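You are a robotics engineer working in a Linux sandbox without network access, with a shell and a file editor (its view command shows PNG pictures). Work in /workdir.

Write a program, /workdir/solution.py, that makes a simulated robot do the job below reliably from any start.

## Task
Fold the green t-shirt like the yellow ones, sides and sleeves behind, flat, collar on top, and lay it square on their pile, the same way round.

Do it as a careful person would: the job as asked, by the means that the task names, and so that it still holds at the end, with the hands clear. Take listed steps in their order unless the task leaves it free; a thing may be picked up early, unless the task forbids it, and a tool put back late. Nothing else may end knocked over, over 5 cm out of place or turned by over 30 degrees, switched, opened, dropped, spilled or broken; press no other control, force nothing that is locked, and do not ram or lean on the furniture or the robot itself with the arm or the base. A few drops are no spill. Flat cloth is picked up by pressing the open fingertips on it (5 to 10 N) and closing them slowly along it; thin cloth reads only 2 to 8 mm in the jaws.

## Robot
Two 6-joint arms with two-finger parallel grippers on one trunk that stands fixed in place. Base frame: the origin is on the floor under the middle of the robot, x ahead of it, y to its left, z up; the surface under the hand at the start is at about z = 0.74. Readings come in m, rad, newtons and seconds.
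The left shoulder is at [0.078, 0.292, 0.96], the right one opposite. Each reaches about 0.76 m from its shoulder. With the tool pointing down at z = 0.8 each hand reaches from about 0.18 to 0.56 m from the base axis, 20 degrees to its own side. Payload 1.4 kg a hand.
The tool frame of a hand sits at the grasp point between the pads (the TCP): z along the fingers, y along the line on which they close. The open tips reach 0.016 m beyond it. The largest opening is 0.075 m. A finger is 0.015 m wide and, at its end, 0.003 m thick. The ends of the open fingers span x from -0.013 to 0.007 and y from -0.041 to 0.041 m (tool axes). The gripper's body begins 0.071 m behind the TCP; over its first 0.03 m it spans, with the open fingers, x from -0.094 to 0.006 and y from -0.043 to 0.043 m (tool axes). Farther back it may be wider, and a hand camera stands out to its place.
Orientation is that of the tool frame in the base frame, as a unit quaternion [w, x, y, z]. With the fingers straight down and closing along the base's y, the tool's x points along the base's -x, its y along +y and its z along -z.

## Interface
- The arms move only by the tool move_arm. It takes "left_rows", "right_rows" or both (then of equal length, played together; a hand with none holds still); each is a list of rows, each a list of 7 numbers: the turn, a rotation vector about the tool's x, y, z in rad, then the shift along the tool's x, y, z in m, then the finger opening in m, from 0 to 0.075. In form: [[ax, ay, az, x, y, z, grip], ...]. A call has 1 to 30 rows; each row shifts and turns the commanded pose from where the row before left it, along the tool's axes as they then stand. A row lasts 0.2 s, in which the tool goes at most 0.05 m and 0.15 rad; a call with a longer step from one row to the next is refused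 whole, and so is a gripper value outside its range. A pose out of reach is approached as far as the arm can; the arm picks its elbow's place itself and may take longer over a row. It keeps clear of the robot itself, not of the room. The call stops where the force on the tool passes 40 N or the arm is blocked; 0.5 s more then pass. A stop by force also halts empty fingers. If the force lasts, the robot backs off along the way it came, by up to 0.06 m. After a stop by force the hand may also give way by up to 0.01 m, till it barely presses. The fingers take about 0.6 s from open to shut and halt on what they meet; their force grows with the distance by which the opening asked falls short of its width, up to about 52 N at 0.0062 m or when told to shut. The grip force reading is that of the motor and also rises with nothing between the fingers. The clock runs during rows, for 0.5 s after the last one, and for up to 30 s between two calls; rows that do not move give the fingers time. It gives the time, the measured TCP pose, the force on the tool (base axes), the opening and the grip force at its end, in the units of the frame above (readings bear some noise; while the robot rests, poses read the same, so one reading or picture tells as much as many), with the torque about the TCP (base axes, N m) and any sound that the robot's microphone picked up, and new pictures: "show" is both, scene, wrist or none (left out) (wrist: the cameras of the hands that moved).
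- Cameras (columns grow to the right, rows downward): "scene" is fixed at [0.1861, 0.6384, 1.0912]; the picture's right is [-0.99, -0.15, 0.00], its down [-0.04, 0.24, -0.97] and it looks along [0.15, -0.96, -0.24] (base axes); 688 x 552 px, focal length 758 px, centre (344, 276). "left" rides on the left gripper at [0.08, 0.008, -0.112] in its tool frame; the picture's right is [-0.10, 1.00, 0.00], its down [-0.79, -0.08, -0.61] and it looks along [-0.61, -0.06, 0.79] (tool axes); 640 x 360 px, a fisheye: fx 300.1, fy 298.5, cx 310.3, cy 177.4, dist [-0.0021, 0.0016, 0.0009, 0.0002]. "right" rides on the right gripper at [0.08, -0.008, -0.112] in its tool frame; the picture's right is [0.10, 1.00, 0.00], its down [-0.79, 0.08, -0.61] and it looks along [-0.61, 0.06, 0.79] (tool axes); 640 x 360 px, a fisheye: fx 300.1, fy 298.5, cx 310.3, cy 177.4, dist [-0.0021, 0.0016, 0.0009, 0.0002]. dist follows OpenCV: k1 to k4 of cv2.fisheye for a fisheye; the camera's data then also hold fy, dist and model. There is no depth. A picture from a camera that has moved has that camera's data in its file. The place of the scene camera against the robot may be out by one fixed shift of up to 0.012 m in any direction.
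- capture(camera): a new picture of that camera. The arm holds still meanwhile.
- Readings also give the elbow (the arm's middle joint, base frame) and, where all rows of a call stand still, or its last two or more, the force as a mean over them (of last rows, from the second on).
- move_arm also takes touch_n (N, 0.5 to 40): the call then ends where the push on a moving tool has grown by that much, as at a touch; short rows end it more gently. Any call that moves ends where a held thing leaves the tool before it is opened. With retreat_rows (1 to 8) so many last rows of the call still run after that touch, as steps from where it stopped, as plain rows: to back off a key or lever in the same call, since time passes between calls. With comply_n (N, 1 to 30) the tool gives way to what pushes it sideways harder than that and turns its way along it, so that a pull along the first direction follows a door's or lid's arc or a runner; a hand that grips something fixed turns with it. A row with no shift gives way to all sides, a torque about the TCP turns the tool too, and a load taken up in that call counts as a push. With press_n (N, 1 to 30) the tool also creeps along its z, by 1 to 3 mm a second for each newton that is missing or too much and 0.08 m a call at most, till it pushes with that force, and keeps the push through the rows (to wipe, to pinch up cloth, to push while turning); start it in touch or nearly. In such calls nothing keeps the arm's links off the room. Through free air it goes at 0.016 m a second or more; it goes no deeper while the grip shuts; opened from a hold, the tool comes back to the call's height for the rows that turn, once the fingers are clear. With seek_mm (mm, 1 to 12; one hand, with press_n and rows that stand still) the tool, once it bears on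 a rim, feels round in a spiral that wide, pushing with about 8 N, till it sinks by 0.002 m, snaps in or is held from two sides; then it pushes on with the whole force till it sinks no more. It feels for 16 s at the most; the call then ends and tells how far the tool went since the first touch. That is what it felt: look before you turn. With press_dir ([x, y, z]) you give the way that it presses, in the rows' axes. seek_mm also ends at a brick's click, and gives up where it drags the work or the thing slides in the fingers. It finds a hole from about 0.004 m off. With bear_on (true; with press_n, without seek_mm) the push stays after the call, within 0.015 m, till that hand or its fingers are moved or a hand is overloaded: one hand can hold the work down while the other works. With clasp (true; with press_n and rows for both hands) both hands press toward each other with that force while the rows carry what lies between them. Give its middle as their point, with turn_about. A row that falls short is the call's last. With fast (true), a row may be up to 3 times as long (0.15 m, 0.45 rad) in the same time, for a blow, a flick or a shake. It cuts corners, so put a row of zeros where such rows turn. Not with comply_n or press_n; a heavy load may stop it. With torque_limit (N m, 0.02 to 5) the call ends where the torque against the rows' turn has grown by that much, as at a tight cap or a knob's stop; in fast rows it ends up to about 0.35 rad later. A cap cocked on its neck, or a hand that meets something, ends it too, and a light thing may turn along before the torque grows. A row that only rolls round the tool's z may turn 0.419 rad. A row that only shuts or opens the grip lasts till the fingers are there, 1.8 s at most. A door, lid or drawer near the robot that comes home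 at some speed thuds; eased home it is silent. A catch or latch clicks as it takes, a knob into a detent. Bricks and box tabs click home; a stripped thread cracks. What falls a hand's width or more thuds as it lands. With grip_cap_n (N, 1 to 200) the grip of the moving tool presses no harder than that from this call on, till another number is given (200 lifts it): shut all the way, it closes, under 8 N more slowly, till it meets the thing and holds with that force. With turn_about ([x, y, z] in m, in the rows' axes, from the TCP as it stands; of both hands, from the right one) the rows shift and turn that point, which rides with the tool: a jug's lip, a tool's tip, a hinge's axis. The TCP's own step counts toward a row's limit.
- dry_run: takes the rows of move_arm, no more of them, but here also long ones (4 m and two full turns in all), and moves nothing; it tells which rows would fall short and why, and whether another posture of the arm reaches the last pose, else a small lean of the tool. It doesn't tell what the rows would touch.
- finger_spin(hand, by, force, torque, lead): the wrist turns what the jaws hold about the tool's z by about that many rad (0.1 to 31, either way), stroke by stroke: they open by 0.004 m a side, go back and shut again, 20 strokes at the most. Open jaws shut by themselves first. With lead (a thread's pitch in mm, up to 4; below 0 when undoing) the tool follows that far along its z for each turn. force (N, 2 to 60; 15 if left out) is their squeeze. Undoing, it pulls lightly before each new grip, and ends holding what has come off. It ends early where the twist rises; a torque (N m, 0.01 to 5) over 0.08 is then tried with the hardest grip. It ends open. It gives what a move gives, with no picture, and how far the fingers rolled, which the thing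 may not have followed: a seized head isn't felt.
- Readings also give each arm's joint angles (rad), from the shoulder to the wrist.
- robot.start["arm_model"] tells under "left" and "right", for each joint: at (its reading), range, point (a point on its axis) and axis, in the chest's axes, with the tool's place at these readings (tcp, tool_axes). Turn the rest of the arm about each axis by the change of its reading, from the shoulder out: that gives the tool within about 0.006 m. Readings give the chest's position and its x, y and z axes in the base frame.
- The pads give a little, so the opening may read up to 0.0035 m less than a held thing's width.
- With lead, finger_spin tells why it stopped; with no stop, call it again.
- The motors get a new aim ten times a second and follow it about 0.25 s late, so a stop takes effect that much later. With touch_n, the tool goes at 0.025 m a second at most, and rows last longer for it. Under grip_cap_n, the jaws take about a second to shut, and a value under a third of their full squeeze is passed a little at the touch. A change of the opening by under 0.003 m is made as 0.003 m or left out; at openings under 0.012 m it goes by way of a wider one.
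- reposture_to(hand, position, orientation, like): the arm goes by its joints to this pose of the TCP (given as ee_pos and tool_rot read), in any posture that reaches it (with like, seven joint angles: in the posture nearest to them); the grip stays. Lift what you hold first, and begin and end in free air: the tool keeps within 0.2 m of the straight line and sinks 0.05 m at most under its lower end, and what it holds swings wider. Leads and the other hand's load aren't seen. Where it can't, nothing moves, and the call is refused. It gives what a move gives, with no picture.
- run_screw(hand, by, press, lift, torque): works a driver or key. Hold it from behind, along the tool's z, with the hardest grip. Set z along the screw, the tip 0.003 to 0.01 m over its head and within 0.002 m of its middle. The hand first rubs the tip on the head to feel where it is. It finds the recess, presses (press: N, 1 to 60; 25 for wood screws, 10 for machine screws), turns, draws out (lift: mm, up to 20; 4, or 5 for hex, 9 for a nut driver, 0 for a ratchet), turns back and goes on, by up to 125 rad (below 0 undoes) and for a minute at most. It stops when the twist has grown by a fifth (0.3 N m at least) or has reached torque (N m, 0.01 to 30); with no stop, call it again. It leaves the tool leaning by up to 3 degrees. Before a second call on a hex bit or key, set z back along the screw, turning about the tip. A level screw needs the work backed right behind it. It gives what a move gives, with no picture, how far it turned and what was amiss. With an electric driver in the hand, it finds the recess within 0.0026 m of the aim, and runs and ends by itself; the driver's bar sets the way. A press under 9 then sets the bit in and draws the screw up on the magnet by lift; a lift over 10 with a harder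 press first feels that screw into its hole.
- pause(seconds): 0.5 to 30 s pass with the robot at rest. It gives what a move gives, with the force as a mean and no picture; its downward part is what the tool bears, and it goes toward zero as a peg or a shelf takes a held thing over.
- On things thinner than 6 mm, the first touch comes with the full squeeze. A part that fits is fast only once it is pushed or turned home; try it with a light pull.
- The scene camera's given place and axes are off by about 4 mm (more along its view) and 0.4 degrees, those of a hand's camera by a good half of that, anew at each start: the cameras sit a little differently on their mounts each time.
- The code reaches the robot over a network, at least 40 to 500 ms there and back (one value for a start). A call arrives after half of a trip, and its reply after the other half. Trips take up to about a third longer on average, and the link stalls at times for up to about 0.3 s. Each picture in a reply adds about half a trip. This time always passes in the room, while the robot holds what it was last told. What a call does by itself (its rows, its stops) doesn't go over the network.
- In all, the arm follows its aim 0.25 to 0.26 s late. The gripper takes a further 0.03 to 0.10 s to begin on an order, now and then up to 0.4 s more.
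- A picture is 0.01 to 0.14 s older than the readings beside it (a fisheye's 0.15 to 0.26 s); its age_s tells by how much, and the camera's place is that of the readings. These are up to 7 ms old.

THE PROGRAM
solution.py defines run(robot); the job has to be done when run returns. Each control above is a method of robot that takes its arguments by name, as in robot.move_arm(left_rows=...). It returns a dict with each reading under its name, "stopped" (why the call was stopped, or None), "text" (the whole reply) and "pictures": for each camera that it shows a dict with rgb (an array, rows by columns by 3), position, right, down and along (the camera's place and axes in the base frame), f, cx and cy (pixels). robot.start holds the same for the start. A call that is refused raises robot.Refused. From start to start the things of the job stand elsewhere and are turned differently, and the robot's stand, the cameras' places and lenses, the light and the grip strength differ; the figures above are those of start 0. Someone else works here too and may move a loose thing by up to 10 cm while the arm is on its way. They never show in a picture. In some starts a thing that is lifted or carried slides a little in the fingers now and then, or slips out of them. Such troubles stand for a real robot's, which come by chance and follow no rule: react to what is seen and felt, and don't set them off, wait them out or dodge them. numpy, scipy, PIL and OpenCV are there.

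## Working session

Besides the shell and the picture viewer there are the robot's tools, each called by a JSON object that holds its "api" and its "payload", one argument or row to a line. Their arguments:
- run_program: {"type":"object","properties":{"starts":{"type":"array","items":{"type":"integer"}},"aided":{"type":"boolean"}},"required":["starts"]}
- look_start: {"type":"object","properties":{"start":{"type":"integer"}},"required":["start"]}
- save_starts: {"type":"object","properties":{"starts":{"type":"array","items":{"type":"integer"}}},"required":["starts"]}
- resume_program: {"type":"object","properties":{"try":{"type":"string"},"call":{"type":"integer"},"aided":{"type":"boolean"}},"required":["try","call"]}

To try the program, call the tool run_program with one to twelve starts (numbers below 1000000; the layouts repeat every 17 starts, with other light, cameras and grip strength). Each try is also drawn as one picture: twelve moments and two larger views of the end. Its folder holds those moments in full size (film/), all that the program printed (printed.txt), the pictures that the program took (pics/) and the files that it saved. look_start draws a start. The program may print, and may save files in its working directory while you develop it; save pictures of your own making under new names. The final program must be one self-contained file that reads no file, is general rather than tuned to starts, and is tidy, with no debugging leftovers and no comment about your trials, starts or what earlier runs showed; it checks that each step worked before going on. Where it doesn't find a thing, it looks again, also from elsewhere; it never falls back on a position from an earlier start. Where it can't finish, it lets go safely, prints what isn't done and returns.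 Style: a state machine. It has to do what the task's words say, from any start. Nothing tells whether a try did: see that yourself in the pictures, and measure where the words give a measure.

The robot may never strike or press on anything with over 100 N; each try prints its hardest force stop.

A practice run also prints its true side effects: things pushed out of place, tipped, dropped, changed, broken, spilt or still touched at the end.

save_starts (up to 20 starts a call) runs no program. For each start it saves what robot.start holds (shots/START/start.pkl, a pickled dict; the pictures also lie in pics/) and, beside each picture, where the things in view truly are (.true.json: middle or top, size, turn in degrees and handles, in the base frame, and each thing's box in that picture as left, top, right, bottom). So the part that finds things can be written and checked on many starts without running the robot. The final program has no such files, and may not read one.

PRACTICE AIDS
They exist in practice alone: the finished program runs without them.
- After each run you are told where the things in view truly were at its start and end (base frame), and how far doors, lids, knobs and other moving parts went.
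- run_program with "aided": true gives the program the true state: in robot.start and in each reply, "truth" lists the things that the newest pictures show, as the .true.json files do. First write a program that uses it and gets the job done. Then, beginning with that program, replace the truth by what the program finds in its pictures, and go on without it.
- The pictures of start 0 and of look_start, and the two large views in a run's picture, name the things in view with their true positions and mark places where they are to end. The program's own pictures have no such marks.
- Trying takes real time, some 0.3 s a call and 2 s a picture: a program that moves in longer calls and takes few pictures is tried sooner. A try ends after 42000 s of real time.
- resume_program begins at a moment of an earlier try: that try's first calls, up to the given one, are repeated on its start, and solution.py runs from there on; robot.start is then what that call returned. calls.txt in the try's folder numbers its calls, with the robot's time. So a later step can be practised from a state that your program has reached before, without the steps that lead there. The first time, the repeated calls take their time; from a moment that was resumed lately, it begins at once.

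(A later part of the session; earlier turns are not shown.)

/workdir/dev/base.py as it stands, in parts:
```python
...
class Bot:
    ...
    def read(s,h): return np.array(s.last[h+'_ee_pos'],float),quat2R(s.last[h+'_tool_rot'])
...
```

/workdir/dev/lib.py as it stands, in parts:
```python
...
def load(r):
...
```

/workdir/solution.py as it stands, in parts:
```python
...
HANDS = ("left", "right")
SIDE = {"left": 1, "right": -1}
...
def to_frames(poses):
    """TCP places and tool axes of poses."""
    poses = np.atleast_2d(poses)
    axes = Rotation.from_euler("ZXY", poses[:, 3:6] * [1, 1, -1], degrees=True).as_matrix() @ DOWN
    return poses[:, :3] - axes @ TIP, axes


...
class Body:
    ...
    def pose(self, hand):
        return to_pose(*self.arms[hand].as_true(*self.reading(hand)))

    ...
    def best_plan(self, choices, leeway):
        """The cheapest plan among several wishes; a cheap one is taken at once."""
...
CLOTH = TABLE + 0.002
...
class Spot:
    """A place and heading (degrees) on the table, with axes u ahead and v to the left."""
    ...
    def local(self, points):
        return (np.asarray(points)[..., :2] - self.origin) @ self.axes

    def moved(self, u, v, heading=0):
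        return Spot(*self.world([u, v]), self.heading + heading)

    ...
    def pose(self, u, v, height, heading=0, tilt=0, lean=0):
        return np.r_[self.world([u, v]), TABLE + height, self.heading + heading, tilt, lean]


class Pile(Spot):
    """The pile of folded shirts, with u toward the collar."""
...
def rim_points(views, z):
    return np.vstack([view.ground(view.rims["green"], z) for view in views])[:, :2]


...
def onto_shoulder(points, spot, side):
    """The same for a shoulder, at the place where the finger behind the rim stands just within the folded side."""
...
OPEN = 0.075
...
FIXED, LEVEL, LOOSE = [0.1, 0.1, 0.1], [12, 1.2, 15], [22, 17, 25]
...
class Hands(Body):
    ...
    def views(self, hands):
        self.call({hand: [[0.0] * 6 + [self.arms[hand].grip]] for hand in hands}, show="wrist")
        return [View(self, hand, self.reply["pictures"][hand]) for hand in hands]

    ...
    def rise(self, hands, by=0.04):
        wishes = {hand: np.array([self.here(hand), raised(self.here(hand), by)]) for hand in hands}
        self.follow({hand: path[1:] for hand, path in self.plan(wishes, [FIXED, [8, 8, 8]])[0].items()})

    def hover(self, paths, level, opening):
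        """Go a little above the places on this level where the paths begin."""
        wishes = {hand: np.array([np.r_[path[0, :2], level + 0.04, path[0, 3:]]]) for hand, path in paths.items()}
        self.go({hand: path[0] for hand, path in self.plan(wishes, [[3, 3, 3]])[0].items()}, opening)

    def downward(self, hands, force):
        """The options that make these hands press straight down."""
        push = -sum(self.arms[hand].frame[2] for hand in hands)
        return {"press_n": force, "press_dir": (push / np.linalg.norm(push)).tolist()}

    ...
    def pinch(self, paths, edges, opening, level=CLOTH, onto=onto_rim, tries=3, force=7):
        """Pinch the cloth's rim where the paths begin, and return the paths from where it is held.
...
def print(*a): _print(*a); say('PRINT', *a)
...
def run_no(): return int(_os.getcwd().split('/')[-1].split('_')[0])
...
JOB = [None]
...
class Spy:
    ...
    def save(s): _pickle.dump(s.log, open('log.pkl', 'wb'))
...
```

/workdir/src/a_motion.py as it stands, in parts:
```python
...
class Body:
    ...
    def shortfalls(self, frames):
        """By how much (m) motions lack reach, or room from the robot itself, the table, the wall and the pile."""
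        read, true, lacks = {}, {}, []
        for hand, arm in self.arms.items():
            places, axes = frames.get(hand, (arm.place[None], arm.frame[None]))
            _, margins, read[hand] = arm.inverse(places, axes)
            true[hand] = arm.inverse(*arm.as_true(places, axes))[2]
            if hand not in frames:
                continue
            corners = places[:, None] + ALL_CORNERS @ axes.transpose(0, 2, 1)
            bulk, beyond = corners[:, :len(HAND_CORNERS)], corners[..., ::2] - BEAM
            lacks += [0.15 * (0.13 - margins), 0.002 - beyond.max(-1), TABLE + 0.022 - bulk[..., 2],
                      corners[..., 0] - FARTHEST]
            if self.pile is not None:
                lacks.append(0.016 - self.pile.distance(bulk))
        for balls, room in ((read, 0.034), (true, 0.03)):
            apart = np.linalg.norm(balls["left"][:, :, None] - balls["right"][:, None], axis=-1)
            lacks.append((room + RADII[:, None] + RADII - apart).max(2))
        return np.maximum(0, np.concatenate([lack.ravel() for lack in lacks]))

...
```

```bash
cd /workdir; sed -i 's/(true, 0.03))/(true, 0.028))/' src/a_motion.py; cd dev; export OMP_NUM_THREADS=1; sed -n '/fold_half1/,/check_strip2/p' ../runs/023_start10452/say.txt | cut -c1-230 | head -30; python c30.py 021 022 023 | grep -E "MISS|^10452|^10244|^9330"; python tags.py 4 360 023 10452 'fold_half1.views/right' 'fold_half1.pinch.views/right' 'fold_half1.pinch.press.still#-1/right' 'fold_half1.pinch.still#0/right' 'fold_half2.views/right' 'fold_half2.pinch.views/right' 'fold_half2.pinch.press.still#-1/right' 'fold_half2.pinch.still#0/right'; cat tags.py
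```

```text
37 fold_half1.hover.go n=5 t=70.8 rt=1227 | l [590,82,780,-76,0,28] d[-3,7,-1] F[-4,2,0] w=48.9/0 | r [576,-75,777,73,1,30] d[-11,-12,-3] F[-3,-1,0] w=48.6/0
38 fold_half1.views n=1 t=71.6 rt=1231 | l [593,77,783,-76,0,29] d[1,-1,2] F[-5,2,1] w=48.9/0 | r [581,-69,779,73,0,32] d[-1,-1,0] F[-4,-1,0] w=48.6/0
39 fold_half1.pinch.hover.go n=1 t=73.5 rt=1237 | l [596,67,780,-77,-1,33] d[-2,2,-1] F[-2,0,-1] w=48.9/0 | r [588,-62,779,74,0,36] d[-2,-2,-1] F[2,1,1] w=48.6/0
40 fold_half1.pinch.views n=1 t=74.3 rt=1241 | l [599,64,782,-77,0,34] d[2,-2,1] F[-5,1,-1] w=48.9/0 | r [590,-59,780,74,0,37] d[1,2,1] F[2,0,1] w=48.6/0
41 fold_half1.pinch.press n=3 t=76.0 rt=1272 | l [605,62,751,-77,0,34] d[2,-1,1] F[1,0,1] w=33.0/0 | r [592,-58,751,73,0,37] d[1,2,2] F[-1,0,2] w=32.7/0
42 fold_half1.pinch.press.still n=5 t=77.8 rt=1353 | l [605,58,746,-77,0,36] d[3,-5,-4] F[-4,3,10] w=33.0/1 | r [594,-53,745,74,0,39] d[3,7,-4] F[-3,-2,9] w=32.7/0
43 fold_half1.pinch.still n=1 t=78.8 rt=1400 | l [608,56,747,-78,0,36] d[5,-7,4] F[-3,2,7] w=2.1/59 | r [594,-50,745,74,0,39] d[2,9,4] F[-4,-2,7] w=0.0/45
44 fold_half1.pinch.rise n=2 t=80.0 rt=1442 | r [599,-47,777,74,-1,38] d[4,2,-6] F[1,0,-2] w=0.0/46
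45 fold_half1.pinch.still n=1 t=81.0 rt=1470 | r [593,-50,776,73,0,37] d[-1,0,-8] F[0,-1,-1] w=40.5/0
46 fold_half1.pinch.rise n=2 t=82.1 rt=1502 | l [612,56,754,-76,-2,40] d[3,0,-4] F[-5,1,1] w=1.8/59
47 fold_half1.pinch.release.still n=1 t=83.1 rt=1529 | l [614,54,755,-76,-2,41] d[5,-2,-3] F[-5,2,2] w=19.8/0
48 fold_half1.pinch.release n=3 t=84.4 rt=1564 | l [642,57,783,-72,1,45] d[3,-2,-9] F[0,-1,-1] w=19.8/0
PRINT fold_half: the fingers got no hold of the cloth
49 let_go.rise n=2 t=85.4 rt=1567 | l [644,55,834,-71,3,47] d[1,-2,-9] F[5,-1,1] w=19.8/0
50 let_go.rise n=2 t=86.5 rt=1569 | r [601,-47,829,73,-1,38] d[5,2,-5] F[-1,0,-1] w=40.5/0
51 check_strip2.go n=5 t=88.5 rt=1575 | l [437,146,948,-77,10,6] d[4,-3,-11] F[1,0,1] w=19.8/0 | r [437,-135,948,78,-10,5] d[3,5,-10] F[1,2,1] w=19.5/0
9330 2 l w 4.1      lean 31 head -63 tilt -0.0 op 38 zc  0.0 dz -0.1 out [369.  80.] in [335.  63.] side  14 gap  10 F 10 drag 13 dt 5.6
10244 1 l w 4.2      lean 35 head -71 tilt  0.5 op 33 zc  1.7 dz  0.0 out [381.  71.] in [350.  60.] side  13 gap  -1 F 10 drag 12 dt 5.7
10452 1 l w 2.1      lean 36 head -75 tilt -0.1 op 33 zc  0.6 dz  0.1 out [384.  67.] in [352.  58.] side   9 gap   3 F 10 drag 11 dt 1.0
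10452 2 l w 3.0      lean 37 head -75 tilt -0.4 op 39 zc  0.3 dz  0.2 out [377.  74.] in [340.  64.] side  11 gap  13 F 8 drag 12 dt 5.6
9330 1 l w 3.7      lean 39 head -75 tilt -0.0 op 33 zc -1.2 dz  0.8 out [387.  58.] in [356.  50.] side  13 gap  -4 F 9 drag 11 dt 5.6
10452 3 l w 2.7      lean 39 head -71 tilt -0.3 op 39 zc  0.2 dz  0.1 out [370.  71.] in [333.  58.] side  17 gap   9 F 10 drag 13 dt 1.2
10244 2 l w 4.6      lean 41 head -68 tilt  0.5 op 39 zc  2.0 dz  0.2 out [376.  59.] in [340.  44.] side  24 gap  15 F 8 drag 11 dt 2.0
10452 4 l w 2.4      lean 43 head -66 tilt  0.2 op 39 zc  0.7 dz -0.1 out [362.  70.] in [327.  54.] side  20 gap  10 F 8 drag 11 dt 1.2
10452 3 r w 0.0 MISS lean 35 head -73 tilt -1.3 op 39 zc -2.4 dz -0.2 out [373.  77.] in [336.  65.] side  10 gap  15 F 10 drag 13 dt 1.2
10452 4 r w 0.0 MISS lean 37 head -70 tilt  0.0 op 39 zc -1.7 dz -0.7 out [373.  74.] in [336.  61.] side  12 gap  16 F 9 drag 11 dt 1.2
10452 2 r w 0.0 MISS lean 38 head -76 tilt -0.1 op 39 zc -0.7 dz  0.0 out [381.  69.] in [344.  59.] side  12 gap  -1 F 8 drag 12 dt 5.6
10244 1 r w 0.0 MISS lean 39 head -70 tilt -0.1 op 33 zc  0.8 dz  0.6 out [382.  67.] in [351.  56.] side  16 gap  -8 F 10 drag 12 dt 5.7
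10452 1 r w 0.0 MISS lean 39 head -76 tilt -0.2 op 33 zc -1.1 dz -0.0 out [378.  68.] in [346.  60.] side  14 gap  -3 F 9 drag 11 dt 1.0
10244 2 r w 3.0      lean 40 head -70 tilt  0.1 op 39 zc  1.2 dz  0.7 out [383.  64.] in [347.  50.] side  20 gap  -3 F 9 drag 11 dt 2.0
9330 1 r w 0.0 MISS lean 42 head -77 tilt -0.2 op 33 zc -2.3 dz  0.3 out [387.  63.] in [355.  55.] side  11 gap  -3 F 9 drag 11 dt 5.6
9330 2 r w 2.2      lean 47 head -81 tilt  0.0 op 39 zc -1.6 dz  0.5 out [379.  59.] in [340.  53.] side  17 gap -19 F 7 drag 13 dt 5.6
(2560, 720)
import sys,glob,os,pickle,re
from PIL import Image,ImageDraw
# usage: tags.py cols height runprefix starts(comma|all) "tag/cam[/crop]" ...
cols=int(sys.argv[1]); H=int(sys.argv[2]); ims=[]
runs=sorted(glob.glob(f'/workdir/runs/{sys.argv[3]}_*'),key=lambda r:int(re.findall(r'start(\d+)',r)[0]))
if sys.argv[4]!='all': runs=[r for r in runs if re.findall(r'start(\d+)',r)[0] in sys.argv[4].split(',')]
for r in runs:
    L=pickle.load(open(r+'/log.pkl','rb'))
    for a in sys.argv[5:]:
        tag,cam,*crop=a.split('/'); idx=-1
        if '#' in tag: tag,idx=tag.split('#'); idx=int(idx)
        c=[d for d in L if re.fullmatch(tag,d['tag']) and d['pictures'] and cam in d['pictures']]
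        im=Image.fromarray(c[idx]['pictures'][cam]['rgb']) if c and idx<len(c) else Image.new('RGB',(640,360))
        if im.size==(688,552): im=im.crop((0,165,688,552)).resize((640,360))
        if crop: im=im.crop(tuple(map(int,crop[0].split(','))))
        im=im.resize((im.size[0]*H//im.size[1],H),Image.LANCZOS).point(lambda v:int(255*(v/255)**0.75))
        d=ImageDraw.Draw(im); t=re.findall(r'start(\d+)',r)[0]+' '+tag; d.rectangle((0,0,6*len(t)+4,11),fill='black'); d.text((2,0),t,fill='white'); ims.append(im)
rows=[ims[i:i+cols] for i in range(0,len(ims),cols)]
M=Image.new('RGB',(max(sum(i.size[0] for i in r) for r in rows),H*len(rows)))
for j,r in enumerate(rows):
    x=0
    for im in r: M.paste(im,(x,H*j)); x+=im.size[0]
M.save('/workdir/dev/'+os.environ.get('O','v')+'.png'); print(M.size)
```

View /workdir/dev/v.png

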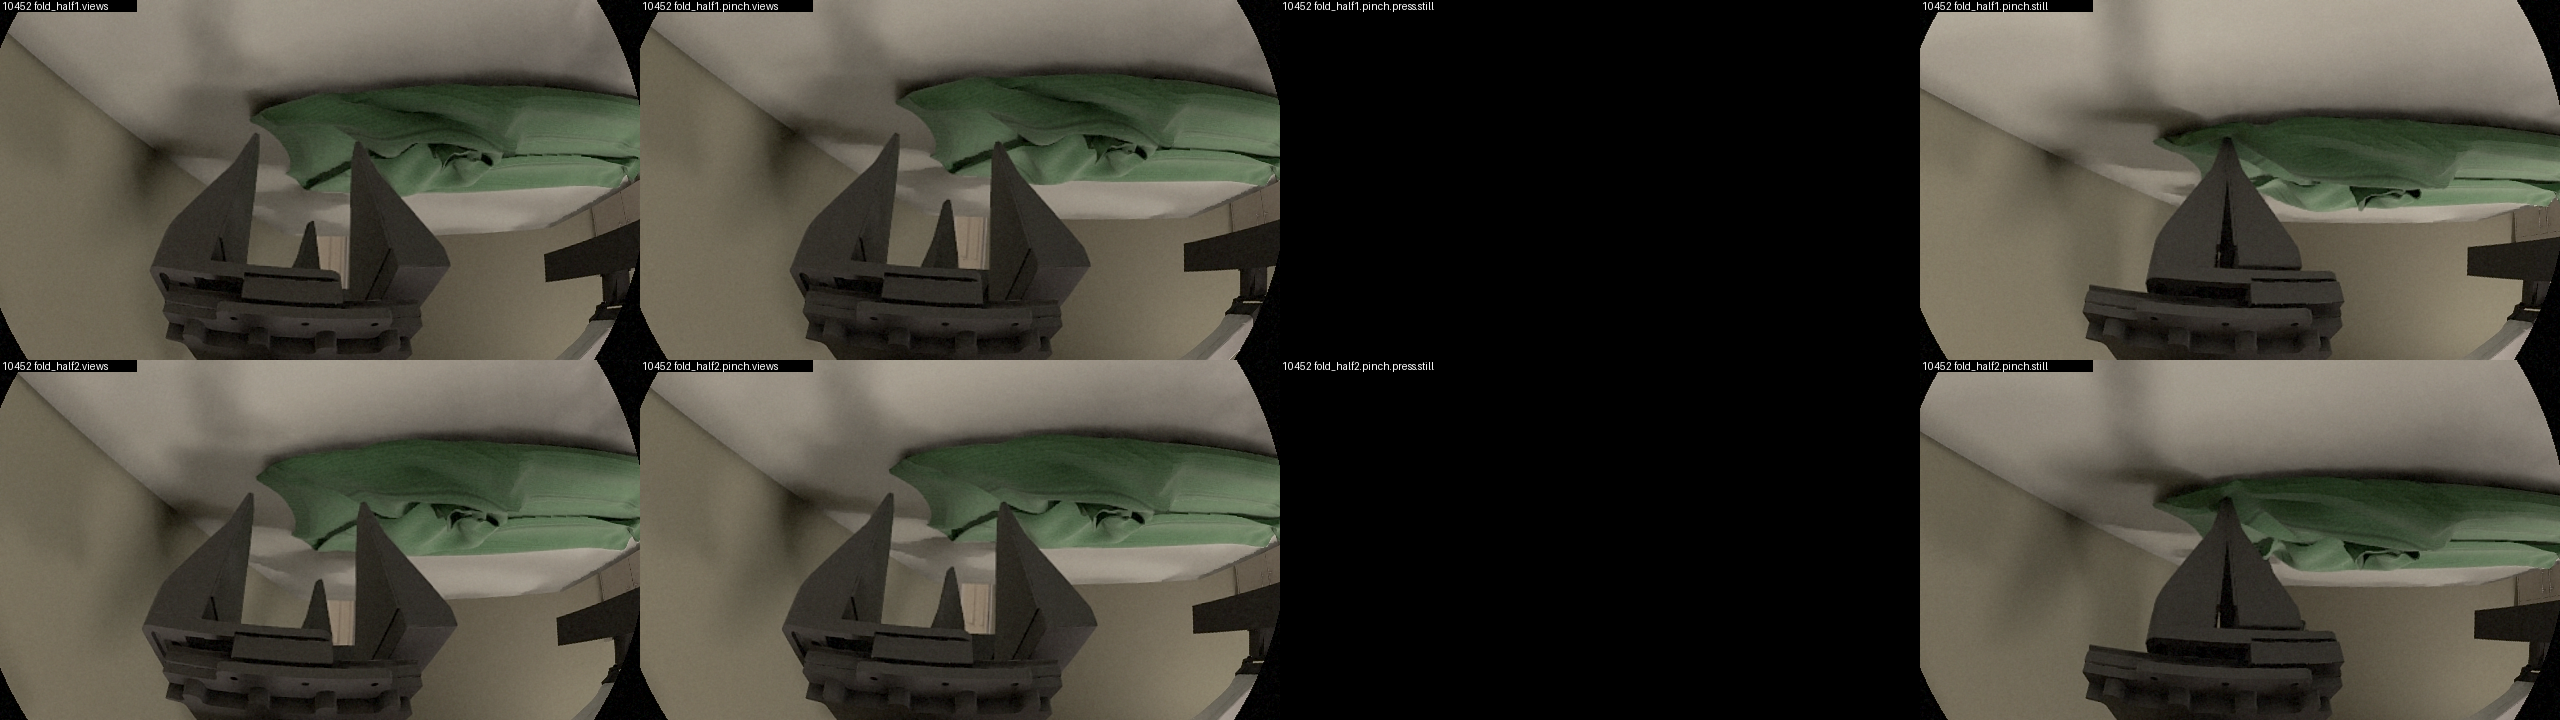

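```bash
cd /workdir; head -20 dev/r1.py; cat build.sh; sed -n 30,40p runs/023_start10452/calls.txt | cut -c1-150; ls runs | head -80 | tail -50 | tr '\n' ' '
```

```text
class Y(X):
    def contact(s,t,P,opening,force,thick=.004,high=.05):
        b=s.b; tag(t+' over'); s.go({h:raised(p[0],high) for h,p in P.items()},opening); at={}
        for h,p in P.items():
            at[h]=p[0].copy(); at[h][2]=CLOTH+thick+.01*abs(np.sin(np.radians(at[h][5])))+opening/2*abs(np.sin(np.radians(at[h][4])))
        tag(t+' down'); b.follow({h:np.array([raised(at[h],.025),at[h]]) for h in P},step=.014)
        for _ in range(3):
            tag(t+' press'); b.still(P,[opening]*3,press_n=force)
            if min(b.reply[h+'_wrist_force'][2] for h in P)>force*.6: break
    def twist(s,t,h,K,G,heading,force=5):
        b=s.b; P=b.plan({h:blend([K.pose(0,0,0,heading),G.pose(0,0,0,heading)],9)},[[25,1,20],[.1,1,20]][:1])[0]
        s.contact(t,P,.075,force); tag(t); dz=b.pose(h)[2]-TABLE-0.004
        b.follow({h:raised(P[h][1:],dz)},step=0.016,press_n=force,show='both'); tag(t+' up'); b.follow({h:raised(P[h][-1],.06)[None]})
        say('GOAL',G.origin,G.heading); return s.pack(t+' done',G)
    def haul(s,K,R,opening=.05,inside=.014,lift=.025):
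        b=s.b; Q=s.Q; E=K.moved(0,-.09,-90); E=onto_rim(R,E,.03,.05) or E; tag('watch'); s.go({'left':np.array([.45,.2,.93,-90,0,28])})
        P=b.plan({'right':E.pose(-inside,0,0,90)[None]},[[10,1,15]])[0]; s.contact('pack',P,opening,7); tag('pack shut'); b.still(P,[0.],show='both')
        p=s.here('right'); e=-.088+inside+opening/2; z=Q.height+lift
        W=[p,E.pose(0,0,z*.7,90,5),Q.pose(0,.11,z,0,5),Q.pose(0,.05,z,0,5),Q.pose(0,0,z,0,5),Q.pose(0,e,Q.height+.02,0,10)]
#!/bin/bash
cd /workdir; if [ -z "$1" ]; then cat src/[a-d]_*.py > solution.py; else cat src/[a-d]_*.py dev/harness.py dev/$1.py > solution.py; fi
30 52.5 s move_arm
31 58.1 s move_arm
32 61.7 s move_arm
33 62.9 s move_arm
34 64.3 s move_arm
35 66.8 s move_arm
36 67.6 s move_arm
37 70.8 s move_arm
38 71.6 s move_arm
39 73.5 s move_arm
40 74.3 s move_arm
008_start206 008_start227 008_start253 008_start259 008_start272 008_start292 008_start307 008_start339 008_start345 008_start364 008_start383 008_start401 009_start1020 009_start1021 009_start1022 009_start1023 009_start1025 009_start1027 009_start1028 009_start1029 009_start1030 009_start1031 009_start1034 009_start1035 010_start2040 010_start2064 010_start2076 010_start2096 010_start2121 010_start2128 010_start2152 010_start2170 010_start2190 010_start2202 010_start2214 010_start2228 011_start2202 012_start2202 013_start2202 014_start3060 014_start3079 014_start3097 014_start3115 014_start3133 014_start3152 014_start3170 014_start3188 014_start3206 014_start3224 014_start3244 
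```

```bash
cd /workdir; cat > dev/r3.py <<'E'

class Trial(Job):
    def attempt(self, opening=.033, inside=.003, dip=0, splay=15, force=9, slow=0):
        hands = self.hands
        edges = {hand: self.neck.moved(0.381, k * 0.073, k * 15) for hand, k in SIDE.items()}
        def onto(points, spot):
            return onto_shoulder(points, spot, np.sign(self.neck.local(spot.origin)[1]))
        def plan():
            return hands.best_plan([{hand: edges[hand].moved(-inside - opening, 0, k * (splay - 15)).pose(opening / 2, 0, 0, -90 * k, -dip * k, 20)[None] for hand, k in SIDE.items()}], [LEVEL])
        hands.hover(plan(), CLOTH, min(opening + 0.016, OPEN))
        for view in hands.views(HANDS):
            edges[view.hand] = onto(rim_points([view], CLOTH), edges[view.hand])
        if slow:
            still = hands.still
            def s2(h, grips, **o):
                if grips == [0.0]: still(h, list(np.linspace(opening, .013, 7)[1:]), **hands.downward(h, force))
                return still(h, grips, **o)
            hands.still = s2
        try: hands.pinch(plan(), edges, opening, onto=onto, tries=1, force=force)
        except Failed as e: print(e)
        hands.rise(HANDS, .03); hands.views(HANDS)
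        print('W', [round(hands.reply[h + '_gripper_width'] * 1000, 1) for h in HANDS])
VARIANTS = {24: dict(), 25: dict(dip=6), 26: dict(opening=.056), 27: dict(force=16), 28: dict(slow=1), 29: dict(splay=45), 30: dict(inside=.014)}
def run(robot):
    L = _pickle.load(open('/workdir/runs/023_start10452/log.pkl', 'rb')); d = L[37]
    class R:
        start = dict(L[0], **robot.start); Refused = robot.Refused; move_arm = staticmethod(robot.move_arm)
    spy = Spy(R); job = JOB[0] = Trial(spy); spy.body = job.hands
    for h in HANDS: job.hands.arms[h].error = d['error'][h]
    job.shirt, job.neck, job.hem = (Spot(*d['job'][k]) for k in ('shirt', 'neck', 'hem')); job.hands.pile = Pile(*d['job']['pile']); job.spread = []
    print(VARIANTS[run_no()])
    try: job.attempt(**VARIANTS[run_no()])
    finally: spy.save()
E
./build.sh r3; python -c "import ast;ast.parse(open('solution.py').read())"
```

```text
(no output)
```

{"api": "resume_program", "payload": {
  "try": "023_start10452",
  "call": 36,
  "aided": true
}}

```text
start 10452: the program ran to its end; ended at 85 s after 9 calls; force stops 0; side effects: tee is still touched; picture: runs/024_start10452/film.png
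truly, at the start (base frame, m): green t-shirt middle [0.423, 0.011, 0.742], its own corners (two of the hem, then the upper outer ends) [[0.19, -0.091, 0.742], [0.256, 0.203, 0.742], [0.572, 0.214, 0.743], [0.471, -0.236, 0.743]], the middle of its top edge [0.598, -0.028, 0.742], 100% lying open; folded yellow t-shirt middle [0.488, -0.454, 0.77], turned -114.0 degrees; folded yellow t-shirt middle [0.49, -0.452, 0.75], turned -116.0 degrees
truly, at the end (base frame, m): green t-shirt middle [0.451, 0.005, 0.748], its own corners (two of the hem, then the upper outer ends) [[0.26, -0.01, 0.752], [0.266, 0.041, 0.764], [0.524, -0.041, 0.767], [0.539, 0.033, 0.756]], the middle of its top edge [0.627, -0.002, 0.742], 50% lying open; folded yellow t-shirt middle [0.49, -0.452, 0.75], turned -116.0 degrees; folded yellow t-shirt middle [0.488, -0.454, 0.77], turned -114.0 degrees
{}
W [2.4, 3.6]
```

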